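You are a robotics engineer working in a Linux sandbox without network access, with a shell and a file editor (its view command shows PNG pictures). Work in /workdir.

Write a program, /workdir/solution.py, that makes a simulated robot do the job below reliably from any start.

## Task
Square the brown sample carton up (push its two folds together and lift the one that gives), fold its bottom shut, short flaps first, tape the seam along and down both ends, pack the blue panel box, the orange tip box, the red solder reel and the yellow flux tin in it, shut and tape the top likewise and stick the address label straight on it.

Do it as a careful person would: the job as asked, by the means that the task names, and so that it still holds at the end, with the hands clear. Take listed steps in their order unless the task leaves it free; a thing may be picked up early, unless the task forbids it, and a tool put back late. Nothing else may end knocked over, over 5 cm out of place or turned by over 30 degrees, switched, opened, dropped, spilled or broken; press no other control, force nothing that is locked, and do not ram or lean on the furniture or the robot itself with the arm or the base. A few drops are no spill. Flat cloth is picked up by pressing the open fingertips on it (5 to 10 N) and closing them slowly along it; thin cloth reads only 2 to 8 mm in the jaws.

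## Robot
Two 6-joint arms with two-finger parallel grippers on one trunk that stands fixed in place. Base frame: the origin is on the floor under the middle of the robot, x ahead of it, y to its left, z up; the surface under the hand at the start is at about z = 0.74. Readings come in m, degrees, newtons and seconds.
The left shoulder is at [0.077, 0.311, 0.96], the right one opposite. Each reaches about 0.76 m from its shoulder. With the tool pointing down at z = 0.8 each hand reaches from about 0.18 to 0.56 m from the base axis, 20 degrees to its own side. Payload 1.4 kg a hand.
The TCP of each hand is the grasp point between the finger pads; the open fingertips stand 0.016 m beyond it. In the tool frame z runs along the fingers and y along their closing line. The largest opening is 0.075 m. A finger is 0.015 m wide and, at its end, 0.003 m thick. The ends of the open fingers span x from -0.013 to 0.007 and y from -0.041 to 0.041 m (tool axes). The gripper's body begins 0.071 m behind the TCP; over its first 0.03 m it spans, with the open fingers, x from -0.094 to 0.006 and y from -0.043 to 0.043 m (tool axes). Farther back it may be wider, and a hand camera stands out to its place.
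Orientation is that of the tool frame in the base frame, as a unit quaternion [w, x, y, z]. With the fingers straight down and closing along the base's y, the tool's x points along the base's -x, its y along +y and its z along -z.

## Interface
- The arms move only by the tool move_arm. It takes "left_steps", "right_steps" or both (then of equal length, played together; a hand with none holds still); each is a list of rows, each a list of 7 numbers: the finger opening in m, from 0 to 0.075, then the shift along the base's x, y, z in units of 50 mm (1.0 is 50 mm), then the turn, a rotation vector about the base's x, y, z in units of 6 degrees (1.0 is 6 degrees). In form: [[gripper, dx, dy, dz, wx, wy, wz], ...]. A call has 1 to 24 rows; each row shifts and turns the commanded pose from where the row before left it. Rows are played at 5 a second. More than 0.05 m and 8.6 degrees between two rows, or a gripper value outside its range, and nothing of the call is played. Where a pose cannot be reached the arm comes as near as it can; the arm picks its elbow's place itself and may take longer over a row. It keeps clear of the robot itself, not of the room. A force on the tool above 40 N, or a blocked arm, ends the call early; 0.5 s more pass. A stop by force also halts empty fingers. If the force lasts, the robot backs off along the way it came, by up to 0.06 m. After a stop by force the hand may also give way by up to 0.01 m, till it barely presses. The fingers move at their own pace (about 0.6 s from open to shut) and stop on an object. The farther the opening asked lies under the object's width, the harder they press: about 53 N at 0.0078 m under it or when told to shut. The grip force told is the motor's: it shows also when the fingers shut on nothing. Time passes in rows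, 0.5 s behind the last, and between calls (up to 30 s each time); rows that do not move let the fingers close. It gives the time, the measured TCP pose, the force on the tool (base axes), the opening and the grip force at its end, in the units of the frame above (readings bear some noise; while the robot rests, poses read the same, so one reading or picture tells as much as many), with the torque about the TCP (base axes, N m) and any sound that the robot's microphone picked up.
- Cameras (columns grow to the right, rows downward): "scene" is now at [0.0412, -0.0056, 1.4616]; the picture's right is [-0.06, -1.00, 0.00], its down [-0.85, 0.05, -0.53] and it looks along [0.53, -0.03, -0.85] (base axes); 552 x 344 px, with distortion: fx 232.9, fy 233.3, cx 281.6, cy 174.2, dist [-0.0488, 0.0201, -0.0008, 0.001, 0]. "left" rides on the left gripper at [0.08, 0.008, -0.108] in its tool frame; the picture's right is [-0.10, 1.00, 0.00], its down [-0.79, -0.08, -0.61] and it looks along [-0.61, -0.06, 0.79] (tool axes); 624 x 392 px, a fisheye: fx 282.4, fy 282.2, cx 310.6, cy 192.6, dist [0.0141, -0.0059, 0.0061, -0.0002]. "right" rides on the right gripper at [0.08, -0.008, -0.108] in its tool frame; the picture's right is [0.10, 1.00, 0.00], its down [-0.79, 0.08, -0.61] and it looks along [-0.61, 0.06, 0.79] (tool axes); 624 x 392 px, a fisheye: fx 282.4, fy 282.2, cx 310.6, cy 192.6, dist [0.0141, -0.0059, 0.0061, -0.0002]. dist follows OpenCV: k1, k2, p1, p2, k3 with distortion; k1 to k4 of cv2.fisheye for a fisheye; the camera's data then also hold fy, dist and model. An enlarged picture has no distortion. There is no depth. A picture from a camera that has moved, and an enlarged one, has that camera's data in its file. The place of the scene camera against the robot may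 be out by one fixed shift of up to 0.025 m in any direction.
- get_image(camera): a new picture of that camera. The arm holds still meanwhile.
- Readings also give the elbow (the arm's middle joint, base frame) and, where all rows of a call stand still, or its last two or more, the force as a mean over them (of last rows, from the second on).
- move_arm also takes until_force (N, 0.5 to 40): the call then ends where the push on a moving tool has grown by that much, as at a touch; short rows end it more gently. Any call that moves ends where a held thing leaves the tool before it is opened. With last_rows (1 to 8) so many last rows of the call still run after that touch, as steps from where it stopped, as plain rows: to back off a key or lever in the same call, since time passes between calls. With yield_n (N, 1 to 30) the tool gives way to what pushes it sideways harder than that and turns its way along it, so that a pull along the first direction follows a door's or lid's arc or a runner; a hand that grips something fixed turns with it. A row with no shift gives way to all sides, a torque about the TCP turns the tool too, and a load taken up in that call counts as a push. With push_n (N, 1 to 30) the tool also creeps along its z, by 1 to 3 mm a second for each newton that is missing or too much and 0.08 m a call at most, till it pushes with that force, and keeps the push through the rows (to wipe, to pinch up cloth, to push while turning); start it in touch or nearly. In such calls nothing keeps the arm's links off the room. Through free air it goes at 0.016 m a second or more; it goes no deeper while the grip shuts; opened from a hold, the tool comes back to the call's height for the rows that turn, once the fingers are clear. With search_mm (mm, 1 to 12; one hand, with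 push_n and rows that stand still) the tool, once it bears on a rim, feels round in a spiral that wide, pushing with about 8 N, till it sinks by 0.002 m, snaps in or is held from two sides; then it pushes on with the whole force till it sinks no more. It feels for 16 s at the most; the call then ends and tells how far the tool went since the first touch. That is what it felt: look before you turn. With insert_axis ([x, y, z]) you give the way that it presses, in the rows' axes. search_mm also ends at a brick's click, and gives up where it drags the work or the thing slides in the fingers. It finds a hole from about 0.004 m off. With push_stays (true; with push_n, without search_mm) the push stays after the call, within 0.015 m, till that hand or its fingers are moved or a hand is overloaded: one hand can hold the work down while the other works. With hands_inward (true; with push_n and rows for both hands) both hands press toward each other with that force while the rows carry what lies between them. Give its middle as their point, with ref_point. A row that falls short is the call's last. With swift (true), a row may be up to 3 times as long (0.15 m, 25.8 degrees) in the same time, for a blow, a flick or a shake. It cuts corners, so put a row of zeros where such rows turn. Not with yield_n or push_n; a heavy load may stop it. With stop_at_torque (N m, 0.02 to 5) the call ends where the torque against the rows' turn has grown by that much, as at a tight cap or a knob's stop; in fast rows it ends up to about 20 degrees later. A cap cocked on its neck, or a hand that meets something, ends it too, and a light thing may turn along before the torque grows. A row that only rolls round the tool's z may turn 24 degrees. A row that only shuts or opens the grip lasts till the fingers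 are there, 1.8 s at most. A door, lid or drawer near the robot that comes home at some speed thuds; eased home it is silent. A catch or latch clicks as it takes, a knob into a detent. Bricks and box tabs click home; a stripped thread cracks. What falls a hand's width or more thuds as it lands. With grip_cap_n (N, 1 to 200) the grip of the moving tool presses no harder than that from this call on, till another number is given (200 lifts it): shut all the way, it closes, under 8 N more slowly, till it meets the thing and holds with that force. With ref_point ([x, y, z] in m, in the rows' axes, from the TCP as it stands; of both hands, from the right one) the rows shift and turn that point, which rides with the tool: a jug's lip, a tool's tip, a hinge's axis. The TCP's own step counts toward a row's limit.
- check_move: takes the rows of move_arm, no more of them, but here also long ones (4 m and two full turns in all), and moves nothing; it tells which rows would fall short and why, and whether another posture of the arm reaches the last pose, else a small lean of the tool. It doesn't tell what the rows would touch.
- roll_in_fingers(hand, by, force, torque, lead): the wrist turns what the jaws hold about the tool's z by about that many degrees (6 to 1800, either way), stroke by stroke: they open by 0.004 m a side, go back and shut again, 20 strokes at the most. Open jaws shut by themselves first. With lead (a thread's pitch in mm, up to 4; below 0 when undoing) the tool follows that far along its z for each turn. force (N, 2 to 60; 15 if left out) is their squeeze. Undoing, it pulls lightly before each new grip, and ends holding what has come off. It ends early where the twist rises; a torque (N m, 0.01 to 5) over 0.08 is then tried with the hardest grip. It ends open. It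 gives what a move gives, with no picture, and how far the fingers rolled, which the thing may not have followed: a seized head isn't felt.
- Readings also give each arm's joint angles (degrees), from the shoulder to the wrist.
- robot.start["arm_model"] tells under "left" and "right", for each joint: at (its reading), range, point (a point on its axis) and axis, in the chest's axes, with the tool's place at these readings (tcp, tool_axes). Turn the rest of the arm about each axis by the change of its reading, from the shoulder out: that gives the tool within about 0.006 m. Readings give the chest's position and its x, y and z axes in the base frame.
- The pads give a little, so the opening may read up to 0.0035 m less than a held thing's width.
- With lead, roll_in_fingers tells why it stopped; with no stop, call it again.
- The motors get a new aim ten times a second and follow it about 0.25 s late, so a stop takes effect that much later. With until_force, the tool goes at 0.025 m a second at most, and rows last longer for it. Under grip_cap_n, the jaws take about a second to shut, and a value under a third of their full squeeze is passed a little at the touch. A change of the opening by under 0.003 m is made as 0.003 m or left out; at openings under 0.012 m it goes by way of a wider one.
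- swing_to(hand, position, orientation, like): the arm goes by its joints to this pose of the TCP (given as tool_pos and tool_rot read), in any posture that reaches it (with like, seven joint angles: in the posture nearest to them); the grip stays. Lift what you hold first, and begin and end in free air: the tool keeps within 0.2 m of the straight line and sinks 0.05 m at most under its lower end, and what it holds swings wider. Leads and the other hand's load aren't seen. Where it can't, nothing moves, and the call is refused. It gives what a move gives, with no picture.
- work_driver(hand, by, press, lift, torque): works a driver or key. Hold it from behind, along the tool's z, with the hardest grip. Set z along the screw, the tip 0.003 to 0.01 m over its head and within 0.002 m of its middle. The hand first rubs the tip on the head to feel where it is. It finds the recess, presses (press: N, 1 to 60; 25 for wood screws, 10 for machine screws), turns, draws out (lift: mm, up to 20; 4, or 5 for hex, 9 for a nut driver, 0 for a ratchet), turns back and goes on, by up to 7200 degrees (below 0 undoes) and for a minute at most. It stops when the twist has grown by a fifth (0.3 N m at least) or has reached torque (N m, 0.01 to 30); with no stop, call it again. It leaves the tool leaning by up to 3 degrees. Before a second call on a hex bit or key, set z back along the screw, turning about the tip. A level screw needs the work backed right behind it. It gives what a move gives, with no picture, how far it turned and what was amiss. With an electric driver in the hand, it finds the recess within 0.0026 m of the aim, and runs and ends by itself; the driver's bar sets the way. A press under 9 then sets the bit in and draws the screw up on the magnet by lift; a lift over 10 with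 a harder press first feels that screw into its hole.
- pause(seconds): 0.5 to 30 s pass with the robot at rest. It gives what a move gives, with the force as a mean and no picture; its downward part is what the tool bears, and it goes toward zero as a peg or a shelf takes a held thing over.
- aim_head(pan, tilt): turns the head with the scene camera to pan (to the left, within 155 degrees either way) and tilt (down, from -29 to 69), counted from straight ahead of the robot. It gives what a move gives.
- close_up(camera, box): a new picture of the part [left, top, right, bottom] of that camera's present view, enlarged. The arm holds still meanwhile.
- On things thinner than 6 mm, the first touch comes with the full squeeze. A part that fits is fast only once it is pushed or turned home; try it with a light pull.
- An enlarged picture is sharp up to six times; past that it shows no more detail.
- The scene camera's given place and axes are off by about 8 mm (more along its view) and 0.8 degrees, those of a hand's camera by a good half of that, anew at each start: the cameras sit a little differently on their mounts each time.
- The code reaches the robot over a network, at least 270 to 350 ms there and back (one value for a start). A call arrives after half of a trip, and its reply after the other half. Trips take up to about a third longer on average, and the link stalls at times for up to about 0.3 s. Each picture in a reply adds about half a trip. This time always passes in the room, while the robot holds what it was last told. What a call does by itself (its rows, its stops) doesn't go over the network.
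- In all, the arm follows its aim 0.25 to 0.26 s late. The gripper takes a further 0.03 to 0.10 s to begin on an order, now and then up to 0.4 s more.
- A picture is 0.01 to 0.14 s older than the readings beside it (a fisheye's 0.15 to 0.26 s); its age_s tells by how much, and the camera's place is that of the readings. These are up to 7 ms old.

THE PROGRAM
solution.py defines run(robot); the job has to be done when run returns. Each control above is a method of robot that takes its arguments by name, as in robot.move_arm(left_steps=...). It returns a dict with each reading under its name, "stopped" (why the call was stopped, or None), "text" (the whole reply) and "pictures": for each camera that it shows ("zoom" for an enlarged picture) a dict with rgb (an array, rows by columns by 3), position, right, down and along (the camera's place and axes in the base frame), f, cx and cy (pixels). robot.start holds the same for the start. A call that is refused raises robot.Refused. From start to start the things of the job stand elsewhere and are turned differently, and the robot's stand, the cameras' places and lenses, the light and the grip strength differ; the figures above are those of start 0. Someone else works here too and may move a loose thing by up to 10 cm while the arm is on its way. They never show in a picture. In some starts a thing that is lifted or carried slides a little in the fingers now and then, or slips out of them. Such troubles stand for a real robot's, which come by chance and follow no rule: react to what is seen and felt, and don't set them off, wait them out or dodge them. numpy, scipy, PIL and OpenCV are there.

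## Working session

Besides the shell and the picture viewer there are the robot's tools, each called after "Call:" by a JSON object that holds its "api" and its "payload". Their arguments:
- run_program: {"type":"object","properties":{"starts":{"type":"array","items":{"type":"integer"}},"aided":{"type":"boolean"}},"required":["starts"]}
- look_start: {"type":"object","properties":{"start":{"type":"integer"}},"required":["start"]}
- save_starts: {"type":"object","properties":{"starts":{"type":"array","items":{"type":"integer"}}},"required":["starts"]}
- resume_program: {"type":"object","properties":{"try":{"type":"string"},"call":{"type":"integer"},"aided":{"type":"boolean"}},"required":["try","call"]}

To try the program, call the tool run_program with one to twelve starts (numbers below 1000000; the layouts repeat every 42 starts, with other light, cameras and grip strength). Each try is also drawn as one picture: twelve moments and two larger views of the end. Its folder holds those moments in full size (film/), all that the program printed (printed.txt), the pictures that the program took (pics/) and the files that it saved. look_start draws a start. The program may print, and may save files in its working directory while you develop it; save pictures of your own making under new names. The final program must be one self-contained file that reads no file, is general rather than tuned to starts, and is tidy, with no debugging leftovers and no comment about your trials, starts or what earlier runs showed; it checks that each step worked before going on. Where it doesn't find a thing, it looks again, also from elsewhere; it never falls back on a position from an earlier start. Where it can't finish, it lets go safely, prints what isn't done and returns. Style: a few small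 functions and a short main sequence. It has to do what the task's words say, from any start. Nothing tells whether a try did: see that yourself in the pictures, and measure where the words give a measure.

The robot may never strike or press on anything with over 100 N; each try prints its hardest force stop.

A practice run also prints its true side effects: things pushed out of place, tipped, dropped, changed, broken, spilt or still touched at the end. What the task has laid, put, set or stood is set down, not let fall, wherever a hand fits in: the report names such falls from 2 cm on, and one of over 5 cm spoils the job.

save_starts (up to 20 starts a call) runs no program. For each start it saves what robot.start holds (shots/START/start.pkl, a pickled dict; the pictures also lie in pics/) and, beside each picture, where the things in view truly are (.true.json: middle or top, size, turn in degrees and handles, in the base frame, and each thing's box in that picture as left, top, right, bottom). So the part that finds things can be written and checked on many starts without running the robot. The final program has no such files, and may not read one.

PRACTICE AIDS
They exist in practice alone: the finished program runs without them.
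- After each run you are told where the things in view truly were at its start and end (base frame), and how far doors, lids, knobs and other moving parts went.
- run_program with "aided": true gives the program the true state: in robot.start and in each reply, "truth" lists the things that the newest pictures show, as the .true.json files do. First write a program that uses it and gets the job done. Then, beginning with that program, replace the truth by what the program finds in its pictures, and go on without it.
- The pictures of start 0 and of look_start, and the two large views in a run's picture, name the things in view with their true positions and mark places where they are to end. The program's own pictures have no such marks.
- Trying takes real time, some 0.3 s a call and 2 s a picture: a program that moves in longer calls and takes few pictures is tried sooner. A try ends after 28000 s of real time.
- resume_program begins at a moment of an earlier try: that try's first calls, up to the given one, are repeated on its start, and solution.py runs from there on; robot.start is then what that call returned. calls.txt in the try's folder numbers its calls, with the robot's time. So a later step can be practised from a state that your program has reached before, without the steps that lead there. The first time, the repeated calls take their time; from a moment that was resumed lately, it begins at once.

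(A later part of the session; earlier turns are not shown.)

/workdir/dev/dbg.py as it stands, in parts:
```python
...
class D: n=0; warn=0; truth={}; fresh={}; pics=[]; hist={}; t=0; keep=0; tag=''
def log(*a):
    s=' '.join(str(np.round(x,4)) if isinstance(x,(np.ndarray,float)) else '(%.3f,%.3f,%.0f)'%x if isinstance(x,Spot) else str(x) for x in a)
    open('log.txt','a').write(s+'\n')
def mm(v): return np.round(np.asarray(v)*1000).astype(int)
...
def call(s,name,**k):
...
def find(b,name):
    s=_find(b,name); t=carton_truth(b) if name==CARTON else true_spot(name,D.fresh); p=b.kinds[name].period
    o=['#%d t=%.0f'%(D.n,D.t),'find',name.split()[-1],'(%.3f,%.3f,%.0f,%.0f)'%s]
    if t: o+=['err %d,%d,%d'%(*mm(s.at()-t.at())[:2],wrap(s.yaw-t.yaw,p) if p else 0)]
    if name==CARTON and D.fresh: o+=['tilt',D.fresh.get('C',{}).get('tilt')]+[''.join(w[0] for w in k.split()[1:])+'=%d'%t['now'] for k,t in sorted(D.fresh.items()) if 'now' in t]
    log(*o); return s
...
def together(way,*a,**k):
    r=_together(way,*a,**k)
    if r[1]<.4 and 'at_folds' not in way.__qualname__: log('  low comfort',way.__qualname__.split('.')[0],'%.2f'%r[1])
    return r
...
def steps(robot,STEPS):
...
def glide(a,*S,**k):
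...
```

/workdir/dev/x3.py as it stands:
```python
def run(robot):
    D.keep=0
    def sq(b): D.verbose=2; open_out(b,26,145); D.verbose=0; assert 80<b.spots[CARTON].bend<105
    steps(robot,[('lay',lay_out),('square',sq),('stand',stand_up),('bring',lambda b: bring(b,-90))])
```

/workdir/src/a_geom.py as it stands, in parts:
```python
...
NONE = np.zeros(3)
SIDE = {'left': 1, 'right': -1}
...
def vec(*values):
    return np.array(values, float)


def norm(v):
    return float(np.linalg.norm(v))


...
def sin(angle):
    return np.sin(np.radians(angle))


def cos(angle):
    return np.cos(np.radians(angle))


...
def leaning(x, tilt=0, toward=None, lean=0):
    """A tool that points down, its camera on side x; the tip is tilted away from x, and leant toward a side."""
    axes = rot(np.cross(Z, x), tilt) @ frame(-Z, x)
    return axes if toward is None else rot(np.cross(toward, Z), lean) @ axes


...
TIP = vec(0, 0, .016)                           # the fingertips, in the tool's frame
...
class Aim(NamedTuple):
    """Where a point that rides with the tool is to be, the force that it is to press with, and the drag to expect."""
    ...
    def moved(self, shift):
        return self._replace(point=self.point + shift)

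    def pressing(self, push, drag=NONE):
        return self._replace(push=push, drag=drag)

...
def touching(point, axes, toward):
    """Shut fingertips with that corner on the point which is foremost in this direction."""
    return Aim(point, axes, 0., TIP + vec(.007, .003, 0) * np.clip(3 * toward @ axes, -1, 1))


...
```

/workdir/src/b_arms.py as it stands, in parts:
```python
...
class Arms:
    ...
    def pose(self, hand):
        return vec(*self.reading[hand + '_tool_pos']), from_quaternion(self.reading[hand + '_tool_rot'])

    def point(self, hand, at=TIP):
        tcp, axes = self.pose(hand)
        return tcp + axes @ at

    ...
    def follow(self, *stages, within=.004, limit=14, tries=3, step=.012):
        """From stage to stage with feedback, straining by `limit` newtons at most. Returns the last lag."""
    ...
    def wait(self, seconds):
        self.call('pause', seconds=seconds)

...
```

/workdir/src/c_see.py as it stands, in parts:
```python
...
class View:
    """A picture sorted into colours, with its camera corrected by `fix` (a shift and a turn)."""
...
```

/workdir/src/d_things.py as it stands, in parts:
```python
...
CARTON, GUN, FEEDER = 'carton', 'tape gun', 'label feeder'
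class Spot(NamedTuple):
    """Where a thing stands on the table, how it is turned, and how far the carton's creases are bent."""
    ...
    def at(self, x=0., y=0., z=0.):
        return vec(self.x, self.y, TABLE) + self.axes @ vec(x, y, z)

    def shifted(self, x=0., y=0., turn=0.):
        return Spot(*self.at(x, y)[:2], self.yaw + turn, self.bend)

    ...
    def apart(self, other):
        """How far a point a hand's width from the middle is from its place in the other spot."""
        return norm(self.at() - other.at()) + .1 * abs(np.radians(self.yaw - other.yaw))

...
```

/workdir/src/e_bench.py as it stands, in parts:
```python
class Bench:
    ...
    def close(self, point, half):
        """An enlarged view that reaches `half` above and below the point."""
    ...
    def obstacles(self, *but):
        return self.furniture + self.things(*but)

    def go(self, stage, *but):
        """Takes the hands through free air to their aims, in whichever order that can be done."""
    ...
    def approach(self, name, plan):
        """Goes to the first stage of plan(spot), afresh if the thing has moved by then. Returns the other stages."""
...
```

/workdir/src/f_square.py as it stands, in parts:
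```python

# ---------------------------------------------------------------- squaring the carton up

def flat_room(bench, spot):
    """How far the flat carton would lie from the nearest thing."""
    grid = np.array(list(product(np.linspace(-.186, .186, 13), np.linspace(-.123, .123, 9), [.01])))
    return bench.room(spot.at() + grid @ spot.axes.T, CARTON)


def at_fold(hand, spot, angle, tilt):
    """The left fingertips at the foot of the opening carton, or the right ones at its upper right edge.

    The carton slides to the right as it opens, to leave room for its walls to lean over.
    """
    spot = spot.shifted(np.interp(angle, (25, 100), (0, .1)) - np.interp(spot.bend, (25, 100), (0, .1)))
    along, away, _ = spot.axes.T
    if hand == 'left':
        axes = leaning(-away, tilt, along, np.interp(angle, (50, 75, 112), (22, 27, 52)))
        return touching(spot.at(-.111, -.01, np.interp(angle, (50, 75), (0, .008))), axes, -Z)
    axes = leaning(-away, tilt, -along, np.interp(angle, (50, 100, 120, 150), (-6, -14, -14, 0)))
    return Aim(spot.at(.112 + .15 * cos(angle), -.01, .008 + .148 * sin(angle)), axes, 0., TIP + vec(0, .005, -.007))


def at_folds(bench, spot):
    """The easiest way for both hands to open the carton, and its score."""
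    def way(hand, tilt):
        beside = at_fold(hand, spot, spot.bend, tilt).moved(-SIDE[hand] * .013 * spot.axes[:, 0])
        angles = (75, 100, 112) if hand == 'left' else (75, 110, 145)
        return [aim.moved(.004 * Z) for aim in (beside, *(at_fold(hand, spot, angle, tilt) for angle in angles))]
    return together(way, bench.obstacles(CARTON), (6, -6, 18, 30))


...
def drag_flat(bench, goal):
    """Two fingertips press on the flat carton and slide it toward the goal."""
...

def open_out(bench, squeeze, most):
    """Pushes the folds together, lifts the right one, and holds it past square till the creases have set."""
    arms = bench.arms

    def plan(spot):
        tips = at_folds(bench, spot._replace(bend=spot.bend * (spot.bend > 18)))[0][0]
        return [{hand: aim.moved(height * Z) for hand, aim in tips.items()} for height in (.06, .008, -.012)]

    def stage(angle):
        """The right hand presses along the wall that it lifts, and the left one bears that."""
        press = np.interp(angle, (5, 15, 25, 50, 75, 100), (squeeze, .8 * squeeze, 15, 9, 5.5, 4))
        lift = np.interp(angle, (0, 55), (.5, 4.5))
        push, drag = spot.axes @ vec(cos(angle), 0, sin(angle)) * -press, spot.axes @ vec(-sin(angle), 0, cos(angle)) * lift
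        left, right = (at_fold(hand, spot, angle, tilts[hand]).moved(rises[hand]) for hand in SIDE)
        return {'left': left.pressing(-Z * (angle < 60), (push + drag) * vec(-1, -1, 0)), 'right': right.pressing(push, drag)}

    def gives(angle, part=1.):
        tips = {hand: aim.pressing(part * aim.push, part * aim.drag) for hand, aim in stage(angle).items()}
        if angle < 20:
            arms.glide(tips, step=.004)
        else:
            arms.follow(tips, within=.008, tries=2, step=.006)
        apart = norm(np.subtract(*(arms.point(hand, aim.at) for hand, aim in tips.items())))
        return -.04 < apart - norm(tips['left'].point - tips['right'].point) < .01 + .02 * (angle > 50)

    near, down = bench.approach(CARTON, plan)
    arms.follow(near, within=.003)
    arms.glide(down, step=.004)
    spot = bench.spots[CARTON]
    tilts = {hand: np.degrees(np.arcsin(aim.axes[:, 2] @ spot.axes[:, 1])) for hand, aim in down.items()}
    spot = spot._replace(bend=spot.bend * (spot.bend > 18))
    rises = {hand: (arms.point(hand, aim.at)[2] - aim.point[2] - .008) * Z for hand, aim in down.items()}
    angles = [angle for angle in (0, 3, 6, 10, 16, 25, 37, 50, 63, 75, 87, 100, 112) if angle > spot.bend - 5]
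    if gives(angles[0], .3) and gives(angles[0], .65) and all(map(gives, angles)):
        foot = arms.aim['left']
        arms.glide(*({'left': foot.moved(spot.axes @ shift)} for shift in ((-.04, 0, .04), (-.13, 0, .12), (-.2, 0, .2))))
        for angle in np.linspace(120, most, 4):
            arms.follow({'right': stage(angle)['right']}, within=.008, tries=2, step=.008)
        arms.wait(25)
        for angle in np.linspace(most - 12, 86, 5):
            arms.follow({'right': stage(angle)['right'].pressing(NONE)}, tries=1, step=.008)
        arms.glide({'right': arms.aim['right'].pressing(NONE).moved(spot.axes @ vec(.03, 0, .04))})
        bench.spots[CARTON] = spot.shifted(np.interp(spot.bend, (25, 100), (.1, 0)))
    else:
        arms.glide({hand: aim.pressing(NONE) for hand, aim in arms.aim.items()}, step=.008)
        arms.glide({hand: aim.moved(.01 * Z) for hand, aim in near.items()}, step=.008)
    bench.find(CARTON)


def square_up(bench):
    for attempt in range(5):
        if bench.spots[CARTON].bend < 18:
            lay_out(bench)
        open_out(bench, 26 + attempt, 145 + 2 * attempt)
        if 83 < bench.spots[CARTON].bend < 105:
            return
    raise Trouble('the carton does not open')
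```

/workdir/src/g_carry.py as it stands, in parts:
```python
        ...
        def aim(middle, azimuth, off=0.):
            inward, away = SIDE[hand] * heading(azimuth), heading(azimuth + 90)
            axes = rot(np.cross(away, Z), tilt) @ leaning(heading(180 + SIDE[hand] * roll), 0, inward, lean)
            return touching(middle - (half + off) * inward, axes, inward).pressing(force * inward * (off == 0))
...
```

Call:
{"api": "run_program", "payload": {"starts": [0,1], "aided": true}}

```text
start 0: the program ran to its end; ended at 133 s after 65 calls; force stops 0; side effects: none; picture: runs/055_start0/film.png
truly, at the start (base frame, m): brown sample carton middle [0.383, 0.045, 0.742], turned -84.0 degrees; blue panel box middle [0.605, 0.133, 0.759], turned -42.0 degrees; brown sample carton inside top [0.341, 0.041, 0.818], turned -84.0 degrees; orange tip box middle [0.675, -0.425, 0.752], turned 100.0 degrees; red solder reel middle [0.546, 0.259, 0.756], turned 84.0 degrees; yellow flux tin middle [0.498, -0.507, 0.755], turned 174.0 degrees; address label middle [0.324, 0.3, 0.815], turned -103.0 degrees; label feeder middle [0.356, 0.293, 0.777], turned -103.0 degrees; red tape gun middle [0.419, -0.306, 0.769], turned 10.0 degrees; brown sample carton right bottom flap middle [0.32, -0.148, 0.744], turned to -0.0 degrees (shut 90.0, open 0.0); brown sample carton back bottom flap middle [0.313, -0.113, 0.751], turned to 0.0 degrees (shut 90.0, open 0.0); brown sample carton right wall middle [0.402, -0.139, 0.744], turned to 2.0 degrees (shut 90.0, open 0.0)
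truly, at the end (base frame, m): brown sample carton middle [0.405, 0.066, 0.742], turned -97.0 degrees; blue panel box middle [0.605, 0.133, 0.759], turned -42.0 degrees; brown sample carton inside top [0.363, 0.072, 0.818], turned -97.0 degrees; orange tip box middle [0.675, -0.425, 0.752], turned 100.0 degrees; red solder reel middle [0.546, 0.259, 0.756], turned 84.0 degrees; yellow flux tin middle [0.498, -0.507, 0.755], turned 174.0 degrees; address label middle [0.324, 0.3, 0.815], turned -103.0 degrees; brown sample carton left wall middle [0.409, 0.101, 0.748], turned to 2.0 degrees (shut 90.0, open 0.0); brown sample carton back wall middle [0.385, -0.082, 0.751], turned to 178.0 degrees (shut 90.0, open 0.0); brown sample carton left bottom flap middle [0.327, 0.112, 0.748], turned to 0.0 degrees (shut 90.0, open 0.0); label feeder middle [0.356, 0.293, 0.777], turned -103.0 degrees; brown sample carton left top flap middle [0.491, 0.09, 0.748], turned to 0.0 degrees (shut 90.0, open 0.0); brown sample carton back bottom flap middle [0.3, -0.071, 0.751], turned to 0.0 degrees (shut 90.0, open 0.0); red tape gun middle [0.419, -0.306, 0.769], turned 10.0 degrees; brown sample carton back top flap middle [0.471, -0.094, 0.751], turned to 0.0 degrees (shut 90.0, open 0.0); brown sample carton front bottom flap middle [0.319, 0.078, 0.742], turned to 0.0 degrees (shut 90.0, open 0.0)
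truly, parts that move: brown sample carton right bottom flap turns from 90 (shut) to 0 (open) degrees: -0 at the start, -0 to -0 on the way, -0 at the end; brown sample carton back bottom flap turns from 90 (shut) to 0 (open) degrees: 0 at the start, 0 to 0 on the way, 0 at the end; brown sample carton right wall turns from 90 (shut) to 0 (open) degrees: 2 at the start, 2 to 2 on the way, 2 at the end; brown sample carton left bottom flap turns from 90 (shut) to 0 (open) degrees: 0 at the start, 0 to 0 on the way, 0 at the end; brown sample carton left wall turns from 90 (shut) to 0 (open) degrees: 2 at the start, 2 to 2.1 on the way, 2 at the end; brown sample carton back wall turns from 90 (shut) to 0 (open) degrees: 178 at the start, 178 to 178 on the way, 178 at the end; brown sample carton front bottom flap turns from 90 (shut) to 0 (open) degrees: 0 at the start, 0 to 0.1 on the way, 0 at the end; brown sample carton left top flap turns from 90 (shut) to 0 (open) degrees: 0 at the start, 0 to 0 on the way, 0 at the end

start 1: the program ran to its end; ended at 131 s after 75 calls; force stops 1, the hardest at 40 N; side effects: none; picture: runs/055_start1/film.png
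truly, at the start (base frame, m): blue panel box middle [0.692, 0.183, 0.759], turned -10.0 degrees; brown sample carton inside top [0.463, 0.144, 0.818], turned -92.0 degrees; orange tip box middle [0.599, -0.431, 0.752], turned -138.0 degrees; red solder reel middle [0.619, 0.311, 0.756], turned 157.0 degrees; yellow flux tin middle [0.443, -0.392, 0.755], turned 170.0 degrees; address label middle [0.448, 0.335, 0.815], turned -90.0 degrees; brown sample carton back bottom flap middle [0.414, -0.005, 0.751], turned to 0.0 degrees (shut 90.0, open 0.0); brown sample carton back wall middle [0.501, -0.007, 0.751], turned to 178.0 degrees (shut 90.0, open 0.0); brown sample carton front bottom flap middle [0.419, 0.145, 0.742], turned to 0.0 degrees (shut 90.0, open 0.0); brown sample carton left bottom flap middle [0.424, 0.18, 0.748], turned to 0.0 degrees (shut 90.0, open 0.0); label feeder middle [0.481, 0.335, 0.777], turned -90.0 degrees; brown sample carton back top flap middle [0.587, -0.01, 0.751], turned to 0.0 degrees (shut 90.0, open 0.0); red tape gun middle [0.519, -0.256, 0.769], turned 10.0 degrees; brown sample carton left wall middle [0.506, 0.178, 0.748], turned to 2.0 degrees (shut 90.0, open 0.0); brown sample carton front top flap middle [0.592, 0.14, 0.742], turned to 0.0 degrees (shut 90.0, open 0.0)
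truly, at the end (base frame, m): brown sample carton middle [0.423, 0.081, 0.742], turned -84.0 degrees; blue panel box middle [0.692, 0.183, 0.759], turned -10.0 degrees; brown sample carton inside top [0.382, 0.076, 0.819], turned -84.0 degrees; orange tip box middle [0.599, -0.431, 0.752], turned -138.0 degrees; red solder reel middle [0.619, 0.311, 0.756], turned 157.0 degrees; yellow flux tin middle [0.443, -0.392, 0.755], turned 170.0 degrees; address label middle [0.448, 0.335, 0.815], turned -90.0 degrees; brown sample carton left wall middle [0.419, 0.116, 0.748], turned to 2.0 degrees (shut 90.0, open 0.0); brown sample carton right bottom flap middle [0.362, -0.112, 0.744], turned to 0.1 degrees (shut 90.0, open 0.0); brown sample carton back wall middle [0.44, -0.068, 0.751], turned to 178.0 degrees (shut 90.0, open 0.0); brown sample carton left bottom flap middle [0.338, 0.107, 0.748], turned to 0.2 degrees (shut 90.0, open 0.0); red tape gun middle [0.519, -0.256, 0.769], turned 10.0 degrees; brown sample carton left top flap middle [0.501, 0.125, 0.748], turned to 0.2 degrees (shut 90.0, open 0.0); brown sample carton back bottom flap middle [0.355, -0.078, 0.751], turned to 0.3 degrees (shut 90.0, open 0.0); brown sample carton front bottom flap middle [0.338, 0.071, 0.742], turned to -0.0 degrees (shut 90.0, open 0.0); brown sample carton back top flap middle [0.526, -0.058, 0.751], turned to 0.4 degrees (shut 90.0, open 0.0)
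truly, parts that move: brown sample carton back bottom flap turns from 90 (shut) to 0 (open) degrees: 0 at the start, 0 to 0.3 on the way, 0.3 at the end; brown sample carton back wall turns from 90 (shut) to 0 (open) degrees: 178 at the start, 177.9 to 178 on the way, 178 at the end; brown sample carton front bottom flap turns from 90 (shut) to 0 (open) degrees: 0 at the start, 0 to 0.1 on the way, -0 at the end; brown sample carton left bottom flap turns from 90 (shut) to 0 (open) degrees: 0 at the start, 0 to 0.2 on the way, 0.2 at the end; brown sample carton back top flap turns from 90 (shut) to 0 (open) degrees: 0 at the start, 0 to 0.4 on the way, 0.4 at the end; brown sample carton left wall turns from 90 (shut) to 0 (open) degrees: 2 at the start, 2 to 2.2 on the way, 2 at the end; brown sample carton front top flap turns from 90 (shut) to 0 (open) degrees: 0 at the start, 0 to 0 on the way, 0 at the end; brown sample carton left top flap turns from 90 (shut) to 0 (open) degrees: 0 at the start, 0 to 0.2 on the way, 0.2 at the end
```

```bash
cd /workdir && dev/lg 055 survey 70
```

```text
runs/055_start0
== survey call 30 t=43
#31 t=43 find carton (0.391,-0.025,-83,0) err 0,5,0 tilt 0 lw=2
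#34 t=58 find carton (0.392,-0.029,-84,0) err 1,1,0 tilt 0 lw=2
#36 t=64 find carton (0.397,-0.006,-105,0) err 2,5,0 tilt 0 lw=2
#39 t=70 find carton (0.398,-0.005,-105,0) err 3,6,0 tilt 0 lw=2
#41 t=76 find carton (0.396,-0.001,-99,0) err 2,6,0 tilt 0 lw=2
== lay call 41 t=76
#44 t=82 find carton (0.410,0.068,-99,-6) err 3,1,1 tilt 0 lw=2
#46 L [2 1 1] [0 -1 2] R [0 2 1] [0 0 1] [407 67] -100.0 0 lw=2
#48 L [1 0 7] [-2 1 4] R [0 1 9] [-4 0 9] [407 67] -100.0 0 lw=2
#50 L [-1 -6 2] [3 8 0] R [-2 4 1] [-2 -8 1] [407 64] -100.0 0 lw=2
#52 L [-1 -10 2] [3 16 1] R [0 7 1] [-2 -16 0] [408 64] -100.0 0 lw=2
 ! 53 move_arm ['stopped in row 17 (right hand): the arm was blocked']
#54 L [2 -2 3] [0 1 0] R [-10 -8 3] [-1 -2 1] [408 62] -100.0 0 lw=2
 ! 56 move_arm ['stopped in row 24 (right hand): the arm was blocked']
#57 L [4 -3 4] [0 0 1] R [-10 -5 -5] [0 0 0] [407 63] -100.0 0 lw=2
 ! 59 move_arm ['stopped in row 24 (right hand): the arm was blocked (hand on something outside)']
#60 L [6 -2 3] [1 0 1] R [-21 -11 -11] [-2 0 1] [406 61] -101.0 0 lw=2
#62 L [4 -7 2] [0 2 2] R [0 0 -9] [-1 -2 0] [409 62] -100.0 0 lw=2
#64 L [-6 -14 -4] [2 0 -1] R [13 17 -3] [2 0 -1] [405 66] -97.0 0 lw=2
#65 t=132 find carton (0.410,0.065,-96,-10) err 5,-1,1 tilt 0 lw=2
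 def sq(b): D.verbose=2; open_out(b,26,145); D.verbose=0; assert 80<b.spots[CARTON].bend<105
 ^^^^^^^^^^^^^^^^^^^^^^^^^^^
AssertionError
real 106 sim 132 calls 65
runs/055_start1
== survey call 30 t=47
#31 t=47 find carton (0.506,0.065,-91,0) err 4,-3,1 tilt 0 lw=2
#34 t=64 find carton (0.506,0.065,-91,0) err 4,-3,1 tilt 0 lw=2
#37 t=73 find carton (0.427,0.029,-84,0) err 2,-2,1 tilt 0 lw=2
== lay call 37 t=73
#40 t=81 find carton (0.422,0.103,-83,-6) err 4,-3,2 tilt 0 lw=2
#42 L [1 0 1] [0 0 0] R [2 1 2] [0 1 1] [418 106] -85.0 0 lw=2
#44 L [0 1 3] [-2 1 5] R [0 1 8] [-2 0 5] [418 106] -85.0 0 lw=2
#46 L [0 -5 3] [-4 6 4] R [0 10 2] [1 -6 0] [420 99] -83.0 0 lw=2
#48 L [0 -8 4] [0 15 0] R [1 13 2] [1 -14 1] [421 98] -83.0 0 lw=2
#50 L [0 -11 5] [-3 24 3] R [3 16 3] [4 -23 0] [422 98] -83.0 0 lw=2
#52 L [0 -11 5] [-3 24 2] R [3 16 -4] [4 -23 -2] [422 98] -83.0 0 lw=2
#54 L [1 -11 4] [-4 23 2] R [3 15 -4] [6 -21 0] [422 97] -83.0 1 lw=2
#56 L [1 -11 4] [-4 21 3] R [1 13 -8] [4 -21 0] [421 97] -83.0 2 lw=2
#58 L [1 -10 4] [-5 17 4] R [-1 9 -9] [4 -18 0] [421 97] -84.0 4 lw=2
#60 L [1 -9 3] [-3 12 4] R [-3 1 -9] [8 -12 0] [420 97] -84.0 8 lw=2
#62 L [1 -8 3] [-2 12 3] R [-3 3 -4] [-2 -16 2] [420 98] -84.0 9 lw=2
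#64 L [-1 8 1] [-10 15 13] R [-1 7 -6] [5 -9 1] [420 99] -84.0 13 lw=2
#66 L [-1 8 1] [-5 15 12] R [-1 8 -3] [3 -10 3] [421 100] -84.0 13 lw=2
#68 L [-3 24 1] [-11 19 20] R [-1 6 -5] [-1 -8 -1] [0 0] None None lw=2
#70 L [-3 23 1] [-12 19 18] R [0 7 -1] [0 -7 2] [0 0] None None lw=2
 ! 71 move_arm ['stopped in row 6 (left hand): the force on the tool passed its limit at 40 N']
#72 L [-4 26 1] [1 -1 1] R [1 1 0] [0 -1 1] [423 81] -84.0 0 lw=2
#74 L [8 -36 14] [0 0 -1] R [3 3 3] [0 2 0] [423 81] -84.0 0 lw=2
#75 t=129 find carton (0.428,0.078,-82,-7) err 5,-3,2 tilt 0 lw=2
 def sq(b): D.verbose=2; open_out(b,26,145); D.verbose=0; assert 80<b.spots[CARTON].bend<105
 ^^^^^^^^^^^^^^^^^^^^^^^^^^^
AssertionError
real 98 sim 129 calls 75
```

```bash
cd /workdir && python3 - <<'EOF'
s=open('src/f_square.py').read()
old=s[s.index("def at_fold(hand"):s.index("def at_folds(")]
new='''def at_fold(hand, spot, angle, tilt):
    """The left fingertips at the foot of the opening carton, or the right ones astride its upper right edge.

    A fold gives only if it is pushed at its crease, between the two layers: the table sets the left tip's height,
    and the right hand's inner finger, resting on the carton, sets that of the outer one. The carton slides to the
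    right as it opens, to leave room for its walls to lean over.
    """
    spot = spot.shifted(np.interp(angle, *SLIDE) - np.interp(spot.bend, *SLIDE))
    along, away, _ = spot.axes.T
    if hand == 'left':
        axes = leaning(-away, tilt, along, np.interp(angle, (50, 75, 112), (23, 27, 52)))
        return touching(spot.at(-.111, -.01, np.interp(angle, (50, 75), (0, .008))), axes, -Z)
    axes = leaning(-away, tilt, -along, np.interp(angle, (2, 5, 25, 60), (10, 16, 16, 12)))
    return Aim(spot.at(.112 + .153 * cos(angle), -.01, .004 + .153 * sin(angle)), axes, .024,
               TIP + vec(np.clip(-.02 * axes[2, 0], -.007, .007), -.012, 0))


'''
s=s.replace(old,new)
s=s.replace('''squaring the carton up

''','''squaring the carton up

SLIDE = (37, 100), (0, .1)


''')
s=s.replace("at_fold(hand, spot, spot.bend, tilt).moved(-SIDE[hand] * .013","at_fold(hand, spot, max(spot.bend, 2), tilt).moved(-SIDE[hand] * .012")
s=s.replace("angles = (75, 100, 112) if hand == 'left' else (75, 110, 145)","angles = (75, 100, 112) if hand == 'left' else (5, 75, 110, 145)")
s=s.replace("    return together(way, bench.obstacles(CARTON), (6, -6, 18, 30))","    return together(way, bench.obstacles(CARTON), (6, -6, 18, 30))")
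old=s[s.index("def open_out("):s.index("def square_up(")]
new='''def open_out(bench, squeeze, most):
    """Pushes the folds together, lifts the right one, and holds it past square till the creases have set."""
    arms = bench.arms

    def plan(spot):
        tips = at_folds(bench, spot._replace(bend=spot.bend * (spot.bend > 18)))[0][0]
        return [{hand: aim.moved(height * Z) for hand, aim in tips.items()} for height in (.06, .008, -.011)]

    def stage(angle, part=1.):
        """The right hand presses along the wall that it lifts, and the left one bears that."""
        press = part * np.interp(angle, (10, 25, 50, 75, 100), (squeeze, 13, 9, 5.5, 4))
        lift = np.interp(angle, (0, 55), (0, 4.5))
        push, drag = spot.axes @ vec(cos(angle), 0, sin(angle)) * -press, spot.axes @ vec(-sin(angle), 0, cos(angle)) * lift
        left, right = (at_fold(hand, spot, angle, tilts[hand]).moved(rises[hand]) for hand in SIDE)
        return {'left': left.pressing(-2 * Z * (angle < 60), (push + drag) * vec(-1, -1, 0)),
                'right': right.pressing(push, drag)}

    def slack(angle, part=1.):
        """Goes on to this angle, and tells how much farther apart the fingertips are than they should be."""
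        tips = stage(angle, part)
        if angle < 40:
            arms.glide(tips, step=.005)
        else:
            arms.follow(tips, within=.008, tries=2, step=.006)
        read = [arms.point(hand, aim.at) for hand, aim in tips.items()]
        return norm(read[0] - read[1]) - norm(tips['left'].point - tips['right'].point)

    def gives():
        first = max(spot.bend, 1)
        if slack(first, .35) < -.03 or (held := slack(first, .7)) < -.04:
            return False
        return all(-.03 < slack(angle) - held < .011 + .025 * (angle > 40) for angle in
                   (1, 5, 9, 16, 25, 37, 50, 63, 75, 87, 100, 112) if angle >= first)

    near, down = bench.approach(CARTON, plan)
    arms.follow(near, within=.003)
    arms.glide(down, step=.004)
    spot = bench.spots[CARTON]
    tilts = {hand: np.degrees(np.arcsin(aim.axes[:, 2] @ spot.axes[:, 1])) for hand, aim in down.items()}
    spot = spot._replace(bend=spot.bend * (spot.bend > 18))
    rises = {hand: (arms.point(hand, aim.at)[2] - aim.point[2] - .007) * Z for hand, aim in down.items()}
    if gives():
        foot = arms.aim['left'].pressing(NONE)
        arms.glide(*({'left': foot.moved(spot.axes @ shift)} for shift in ((-.04, 0, .04), (-.13, 0, .12), (-.2, 0, .2))))
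        for angle in np.linspace(120, most, 4):
            arms.follow({'right': stage(angle)['right']}, within=.008, tries=2, step=.008)
        arms.wait(25)
        for angle in np.linspace(most - 12, 86, 5):
            arms.follow({'right': stage(angle)['right'].pressing(NONE)}, tries=1, step=.008)
        arms.glide({'right': arms.aim['right'].pressing(NONE).moved(spot.axes @ vec(.01, 0, .04))})
        bench.spots[CARTON] = spot.shifted(SLIDE[1][1] - np.interp(spot.bend, *SLIDE))
    else:
        arms.glide({hand: aim.pressing(.5 * aim.push, .5 * aim.drag) for hand, aim in stage(max(spot.bend, 1)).items()},
                   near, {hand: aim.moved(.02 * Z) for hand, aim in near.items()}, step=.008)
    bench.find(CARTON)


'''
s=s.replace(old,new)
s=s.replace("open_out(bench, 26 + attempt, 145 + 2 * attempt)","open_out(bench, 17 + attempt, 145 + 2 * attempt)")
open('src/f_square.py','w').write(s)
EOF
sed -i 's/open_out(b,26,145)/open_out(b,17,145)/' dev/x3.py; dev/mk dev/dbg.py dev/x3.py
```

```text
13:28:59
```

Call:
{"api": "run_program", "payload": {"starts": [0,1], "aided": true}}

```text
start 0: the program ran to its end; ended at 116 s after 67 calls; force stops 0; side effects: none; picture: runs/056_start0/film.png
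truly, at the start (base frame, m): brown sample carton middle [0.383, 0.045, 0.742], turned -84.0 degrees; blue panel box middle [0.605, 0.133, 0.759], turned -42.0 degrees; brown sample carton inside top [0.341, 0.041, 0.818], turned -84.0 degrees; orange tip box middle [0.675, -0.425, 0.752], turned 100.0 degrees; red solder reel middle [0.546, 0.259, 0.756], turned 84.0 degrees; yellow flux tin middle [0.498, -0.507, 0.755], turned 174.0 degrees; address label middle [0.324, 0.3, 0.815], turned -103.0 degrees; label feeder middle [0.356, 0.293, 0.777], turned -103.0 degrees; red tape gun middle [0.419, -0.306, 0.769], turned 10.0 degrees; brown sample carton right bottom flap middle [0.32, -0.148, 0.744], turned to -0.0 degrees (shut 90.0, open 0.0); brown sample carton back bottom flap middle [0.313, -0.113, 0.751], turned to 0.0 degrees (shut 90.0, open 0.0); brown sample carton right wall middle [0.402, -0.139, 0.744], turned to 2.0 degrees (shut 90.0, open 0.0)
truly, at the end (base frame, m): brown sample carton middle [0.399, 0.075, 0.742], turned -97.0 degrees; blue panel box middle [0.605, 0.133, 0.759], turned -42.0 degrees; brown sample carton inside top [0.357, 0.08, 0.818], turned -97.0 degrees; orange tip box middle [0.675, -0.425, 0.752], turned 100.0 degrees; red solder reel middle [0.546, 0.259, 0.756], turned 84.0 degrees; yellow flux tin middle [0.498, -0.507, 0.755], turned 174.0 degrees; address label middle [0.324, 0.3, 0.815], turned -103.0 degrees; brown sample carton right wall middle [0.376, -0.109, 0.744], turned to 2.0 degrees (shut 90.0, open 0.0); brown sample carton left wall middle [0.403, 0.11, 0.748], turned to 2.0 degrees (shut 90.0, open 0.0); label feeder middle [0.356, 0.293, 0.777], turned -103.0 degrees; brown sample carton right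 bottom flap middle [0.294, -0.098, 0.744], turned to -0.0 degrees (shut 90.0, open 0.0); brown sample carton back wall middle [0.38, -0.074, 0.751], turned to 178.0 degrees (shut 90.0, open 0.0); brown sample carton left bottom flap middle [0.321, 0.12, 0.748], turned to 0.1 degrees (shut 90.0, open 0.0); brown sample carton left top flap middle [0.485, 0.1, 0.748], turned to 0.0 degrees (shut 90.0, open 0.0); red tape gun middle [0.419, -0.306, 0.769], turned 10.0 degrees; brown sample carton back bottom flap middle [0.294, -0.063, 0.751], turned to 0.1 degrees (shut 90.0, open 0.0)
truly, parts that move: brown sample carton right bottom flap turns from 90 (shut) to 0 (open) degrees: -0 at the start, -0 to -0 on the way, -0 at the end; brown sample carton back bottom flap turns from 90 (shut) to 0 (open) degrees: 0 at the start, 0 to 0.1 on the way, 0.1 at the end; brown sample carton right wall turns from 90 (shut) to 0 (open) degrees: 2 at the start, 2 to 2 on the way, 2 at the end; brown sample carton left bottom flap turns from 90 (shut) to 0 (open) degrees: 0 at the start, 0 to 0.1 on the way, 0.1 at the end; brown sample carton left wall turns from 90 (shut) to 0 (open) degrees: 2 at the start, 2 to 2 on the way, 2 at the end; brown sample carton back wall turns from 90 (shut) to 0 (open) degrees: 178 at the start, 178 to 178 on the way, 178 at the end; brown sample carton front bottom flap turns from 90 (shut) to 0 (open) degrees: 0 at the start, 0 to 0.1 on the way, 0.1 at the end; brown sample carton left top flap turns from 90 (shut) to 0 (open) degrees: 0 at the start, 0 to 0 on the way, 0 at the end

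start 1: the program ran to its end; ended at 116 s after 63 calls; force stops 0; side effects: none; picture: runs/056_start1/film.png
truly, at the start (base frame, m): blue panel box middle [0.692, 0.183, 0.759], turned -10.0 degrees; brown sample carton inside top [0.463, 0.144, 0.818], turned -92.0 degrees; orange tip box middle [0.599, -0.431, 0.752], turned -138.0 degrees; red solder reel middle [0.619, 0.311, 0.756], turned 157.0 degrees; yellow flux tin middle [0.443, -0.392, 0.755], turned 170.0 degrees; address label middle [0.448, 0.335, 0.815], turned -90.0 degrees; brown sample carton back bottom flap middle [0.414, -0.005, 0.751], turned to 0.0 degrees (shut 90.0, open 0.0); brown sample carton back wall middle [0.501, -0.007, 0.751], turned to 178.0 degrees (shut 90.0, open 0.0); brown sample carton front bottom flap middle [0.419, 0.145, 0.742], turned to 0.0 degrees (shut 90.0, open 0.0); brown sample carton left bottom flap middle [0.424, 0.18, 0.748], turned to 0.0 degrees (shut 90.0, open 0.0); label feeder middle [0.481, 0.335, 0.777], turned -90.0 degrees; brown sample carton back top flap middle [0.587, -0.01, 0.751], turned to 0.0 degrees (shut 90.0, open 0.0); red tape gun middle [0.519, -0.256, 0.769], turned 10.0 degrees; brown sample carton left wall middle [0.506, 0.178, 0.748], turned to 2.0 degrees (shut 90.0, open 0.0); brown sample carton front top flap middle [0.592, 0.14, 0.742], turned to 0.0 degrees (shut 90.0, open 0.0)
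truly, at the end (base frame, m): brown sample carton middle [0.424, 0.049, 0.742], turned -78.0 degrees; blue panel box middle [0.692, 0.183, 0.759], turned -10.0 degrees; brown sample carton inside top [0.383, 0.04, 0.818], turned -78.0 degrees; orange tip box middle [0.599, -0.431, 0.752], turned -138.0 degrees; red solder reel middle [0.619, 0.311, 0.756], turned 157.0 degrees; yellow flux tin middle [0.443, -0.392, 0.755], turned 170.0 degrees; address label middle [0.448, 0.335, 0.815], turned -90.0 degrees; brown sample carton back wall middle [0.455, -0.098, 0.751], turned to 178.0 degrees (shut 90.0, open 0.0); brown sample carton back bottom flap middle [0.37, -0.115, 0.751], turned to 0.1 degrees (shut 90.0, open 0.0); red tape gun middle [0.519, -0.256, 0.769], turned 10.0 degrees; brown sample carton back top flap middle [0.539, -0.08, 0.751], turned to 0.0 degrees (shut 90.0, open 0.0); brown sample carton left wall middle [0.417, 0.083, 0.748], turned to 2.0 degrees (shut 90.0, open 0.0); label feeder middle [0.481, 0.335, 0.777], turned -90.0 degrees; brown sample carton left bottom flap middle [0.336, 0.066, 0.748], turned to 0.1 degrees (shut 90.0, open 0.0); brown sample carton left top flap middle [0.497, 0.1, 0.748], turned to 0.0 degrees (shut 90.0, open 0.0); brown sample carton front bottom flap middle [0.34, 0.031, 0.742], turned to 0.0 degrees (shut 90.0, open 0.0)
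truly, parts that move: brown sample carton back bottom flap turns from 90 (shut) to 0 (open) degrees: 0 at the start, 0 to 0.1 on the way, 0.1 at the end; brown sample carton back wall turns from 90 (shut) to 0 (open) degrees: 178 at the start, 178 to 178 on the way, 178 at the end; brown sample carton front bottom flap turns from 90 (shut) to 0 (open) degrees: 0 at the start, 0 to 0.1 on the way, 0 at the end; brown sample carton left bottom flap turns from 90 (shut) to 0 (open) degrees: 0 at the start, 0 to 0.1 on the way, 0.1 at the end; brown sample carton back top flap turns from 90 (shut) to 0 (open) degrees: 0 at the start, 0 to 0 on the way, 0 at the end; brown sample carton left wall turns from 90 (shut) to 0 (open) degrees: 2 at the start, 2 to 2 on the way, 2 at the end; brown sample carton front top flap turns from 90 (shut) to 0 (open) degrees: 0 at the start, 0 to 0 on the way, 0 at the end; brown sample carton left top flap turns from 90 (shut) to 0 (open) degrees: 0 at the start, 0 to 0 on the way, 0 at the end
```

```bash
cd /workdir && dev/lg 056 lay 70
```

```text
runs/056_start0
== lay call 41 t=76
#44 t=84 find carton (0.407,0.076,-98,-4) err 4,4,0 tilt 0 lw=2
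#46 L [1 -1 1] [-3 1 1] R [2 1 1] [1 0 0] [403 72] -99.0 0 lw=2
#48 L [0 1 6] [-1 0 3] R [0 1 0] [-3 -2 2] [403 71] -99.0 2 lw=2
#50 L [0 -3 1] [0 6 2] R [3 8 5] [-2 -6 4] [402 75] -98.0 1 lw=2
#52 L [0 -5 2] [5 11 2] R [5 9 5] [-4 -11 4] [402 75] -98.0 1 lw=2
#54 L [-1 -7 2] [2 16 3] R [6 11 6] [0 -14 4] [402 75] -97.0 1 lw=2
#56 L [-1 -7 1] [2 16 2] R [0 11 -1] [1 -12 -1] [401 75] -99.0 0 lw=2
#58 L [-1 -7 1] [2 16 1] R [-1 9 -3] [-2 -13 -1] [401 75] -99.0 1 lw=2
#60 L [0 -6 1] [0 12 3] R [-7 7 -7] [-1 -13 0] [400 76] -99.0 3 lw=2
#62 L [0 -5 1] [2 11 2] R [-9 0 -9] [-3 -12 -1] [399 76] -100.0 7 lw=2
#64 L [0 -4 1] [1 8 1] R [-14 -11 -14] [1 -11 1] [398 78] -100.0 10 lw=2
#66 L [-2 2 -4] [1 0 0] R [-3 1 -4] [-2 -1 0] [399 75] -97.0 0 lw=2
#67 t=115 find carton (0.404,0.073,-95,-12) err 5,-2,1 tilt 0 lw=2
 def sq(b): D.verbose=2; open_out(b,17,145); D.verbose=0; assert 80<b.spots[CARTON].bend<105
 ^^^^^^^^^^^^^^^^^^^^^^^^^^^
AssertionError
real 126 sim 115 calls 67
runs/056_start1
== lay call 37 t=74
#40 t=81 find carton (0.422,0.092,-81,-5) err 4,-3,1 tilt 0 lw=2
#42 L [2 -1 1] [-1 0 2] R [2 1 1] [-1 0 2] [418 95] -82.0 0 lw=2
#44 L [0 0 2] [-1 0 4] R [1 0 4] [-3 -1 3] [418 95] -82.0 2 lw=2
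#46 L [-4 -5 0] [-2 7 7] R [-5 11 4] [0 -5 1] [420 90] -81.0 2 lw=2
#48 L [-5 -7 1] [-5 12 4] R [-4 14 4] [3 -9 2] [421 89] -81.0 2 lw=2
#50 L [-4 -8 2] [-6 15 4] R [-3 17 5] [6 -14 1] [421 89] -80.0 2 lw=2
#52 L [-4 -8 2] [-5 16 3] R [-8 15 -4] [4 -13 -1] [421 89] -80.0 2 lw=2
#54 L [-5 -9 2] [-2 16 4] R [-11 13 -7] [4 -14 -1] [420 89] -81.0 1 lw=2
#56 L [-5 -8 2] [-4 13 3] R [-13 8 -11] [3 -13 -1] [419 88] -81.0 2 lw=2
#58 L [-5 -7 1] [-4 12 2] R [-12 1 -12] [3 -11 0] [419 89] -81.0 5 lw=2
#60 L [-5 -7 1] [-2 8 2] R [-9 -11 -14] [1 -11 1] [419 90] -81.0 9 lw=2
#62 L [-2 0 -3] [1 0 -3] R [-5 0 -5] [-1 0 0] [424 49] -78.0 0 lw=2
#63 t=114 find carton (0.428,0.046,-76,-5) err 4,-3,1 tilt 0 lw=2
 def sq(b): D.verbose=2; open_out(b,17,145); D.verbose=0; assert 80<b.spots[CARTON].bend<105
 ^^^^^^^^^^^^^^^^^^^^^^^^^^^
AssertionError
real 116 sim 114 calls 63
```

```bash
cd /workdir && cat > dev/x4.py <<'EOF'
def trial(b):
    a=b.arms; goal=Spot(.38,-.04,-90); b.find(CARTON); n=0
    for ll,kind,lr,h in ((24,'pad',14,9),(24,'pad',14,11),(24,'pad',14,7),(24,'out',28,9),(24,'out',28,11.5),(24,'out',28,7),(24,'out',-8,5),(30,'out',-8,5),(30,'pad',14,9),(17,'pad',14,9)):
        if b.spots[CARTON].apart(goal)>.025: drag_flat(b,goal)
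        spot=b.find(CARTON); along,away,_=spot.axes.T
        L=touching(spot.at(-.186,-.01,.001),leaning(-away,0,along,ll),-Z); ax=leaning(-away,0,-along,lr)
        R=Aim(spot.at(.186,-.01,.001),ax,.024,TIP+vec(0,-.012,0)) if kind=='pad' else Aim(spot.at(.186,-.01,.001),ax,0,TIP+vec(0,.003,0))
        S=lambda z: {'left':L.moved(z*Z-.016*along),'right':R.moved(z*Z+(.04 if kind=='pad' else .016)*along)}
        b.go(S(.04)); a.follow(S(.012),within=.003); a.glide(S(-.008),step=.004)
        foot=.003*sin(lr) if kind=='pad' else max(0,.006*sin(lr))
        L2=L.moved((a.point('left',L.at)[2]-L.point[2]-.001)*Z); R2=R.moved((a.point('right',R.at)[2]-R.point[2]+h/1000-foot)*Z); o=[]
        a.follow({'right':R2.moved(.04*along)},{'right':R2.moved(.012*along)},within=.0015,tries=3)
        L2=L2.moved(.007*along); R2=R2.moved(-.007*along); a.glide({'left':L2,'right':R2},step=.004); o+=['dz',mm(a.point('right',R.at)-R2.point)[2]]
        more=0
        for z,f in ((0,6),(8,9),(8,12),(8,15),(8,19),(8,23)):
            s={'left':L2.pressing((f+more)*along-Z),'right':R2.moved(z/1000*Z).pressing(-(f+more)*along)}
            a.glide(s,step=.005); a.wait(.5)
            F=[a.reading[k+'_ft_force']@along for k in SIDE]; real=(F[1]-F[0])/2; more+=.7*(f-real)*(f>10)
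            d=norm(a.point('left',L.at)-a.point('right',R.at))
            if z==0 and n<5 and n!=1 and n!=2:
                for k in SIDE:
                    v=View(a.robot.start['pictures'][k],b.table); v.origin,v.axes=NONE,np.eye(3)
                    a.call('close_up',camera=k,box=[250,200,390,290])
            if z:
                b.close(spot.at(.07),.15); lw=D.fresh.get('C left wall',{}).get('now',0); o+=['|%.0fN %.1f t%.0f'%(real,lw,D.fresh.get('C',{}).get('tilt',-1))]
                if lw>3.5: break
            if d<.345: o+=['SLIP',f]; break
        log('TRIAL',ll,kind,lr,h,*o,mm(d),[int(np.degrees(np.arcsin(SIDE[k]*a.pose(k)[1][:,2]@along))) for k in SIDE]); n+=1
        a.glide({'left':L2.pressing(2*along),'right':R2.pressing(-2*along)},S(.014),S(.04))
def run(robot):
    steps(robot,[('trial',trial)])
EOF
dev/mk dev/dbg.py dev/x4.py; python3 - <<'EOF'
import numpy as np
# pixel of the tips in the hand cameras
for s in (1,-1):
    p=np.array([0,0,.016])-np.array([.08,.008*s,-.108]); r=np.array([-.1*s,1,0]); d=np.array([-.79,-.08*s,-.61]); al=np.array([-.61,-.06*s,.79])
    x,y,z=p@r,p@d,p@al; th=np.arctan(np.hypot(x,y)/z); print(310.6+282*th*x/np.hypot(x,y),192.6+282*th*y/np.hypot(x,y))
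EOF
```

```text
13:32:26
310.6 170.0483608085485
310.6 170.0483608085485
```

```bash
cd /workdir && python3 - <<'EOF'
s=open('dev/x4.py').read()
s=s.replace("                    v=View(a.robot.start['pictures'][k],b.table); v.origin,v.axes=NONE,np.eye(3)\n","").replace("[250,200,390,290]","[250,125,370,205]")
open('dev/x4.py','w').write(s)
EOF
dev/mk dev/dbg.py dev/x4.py
```

```text
13:32:34
```

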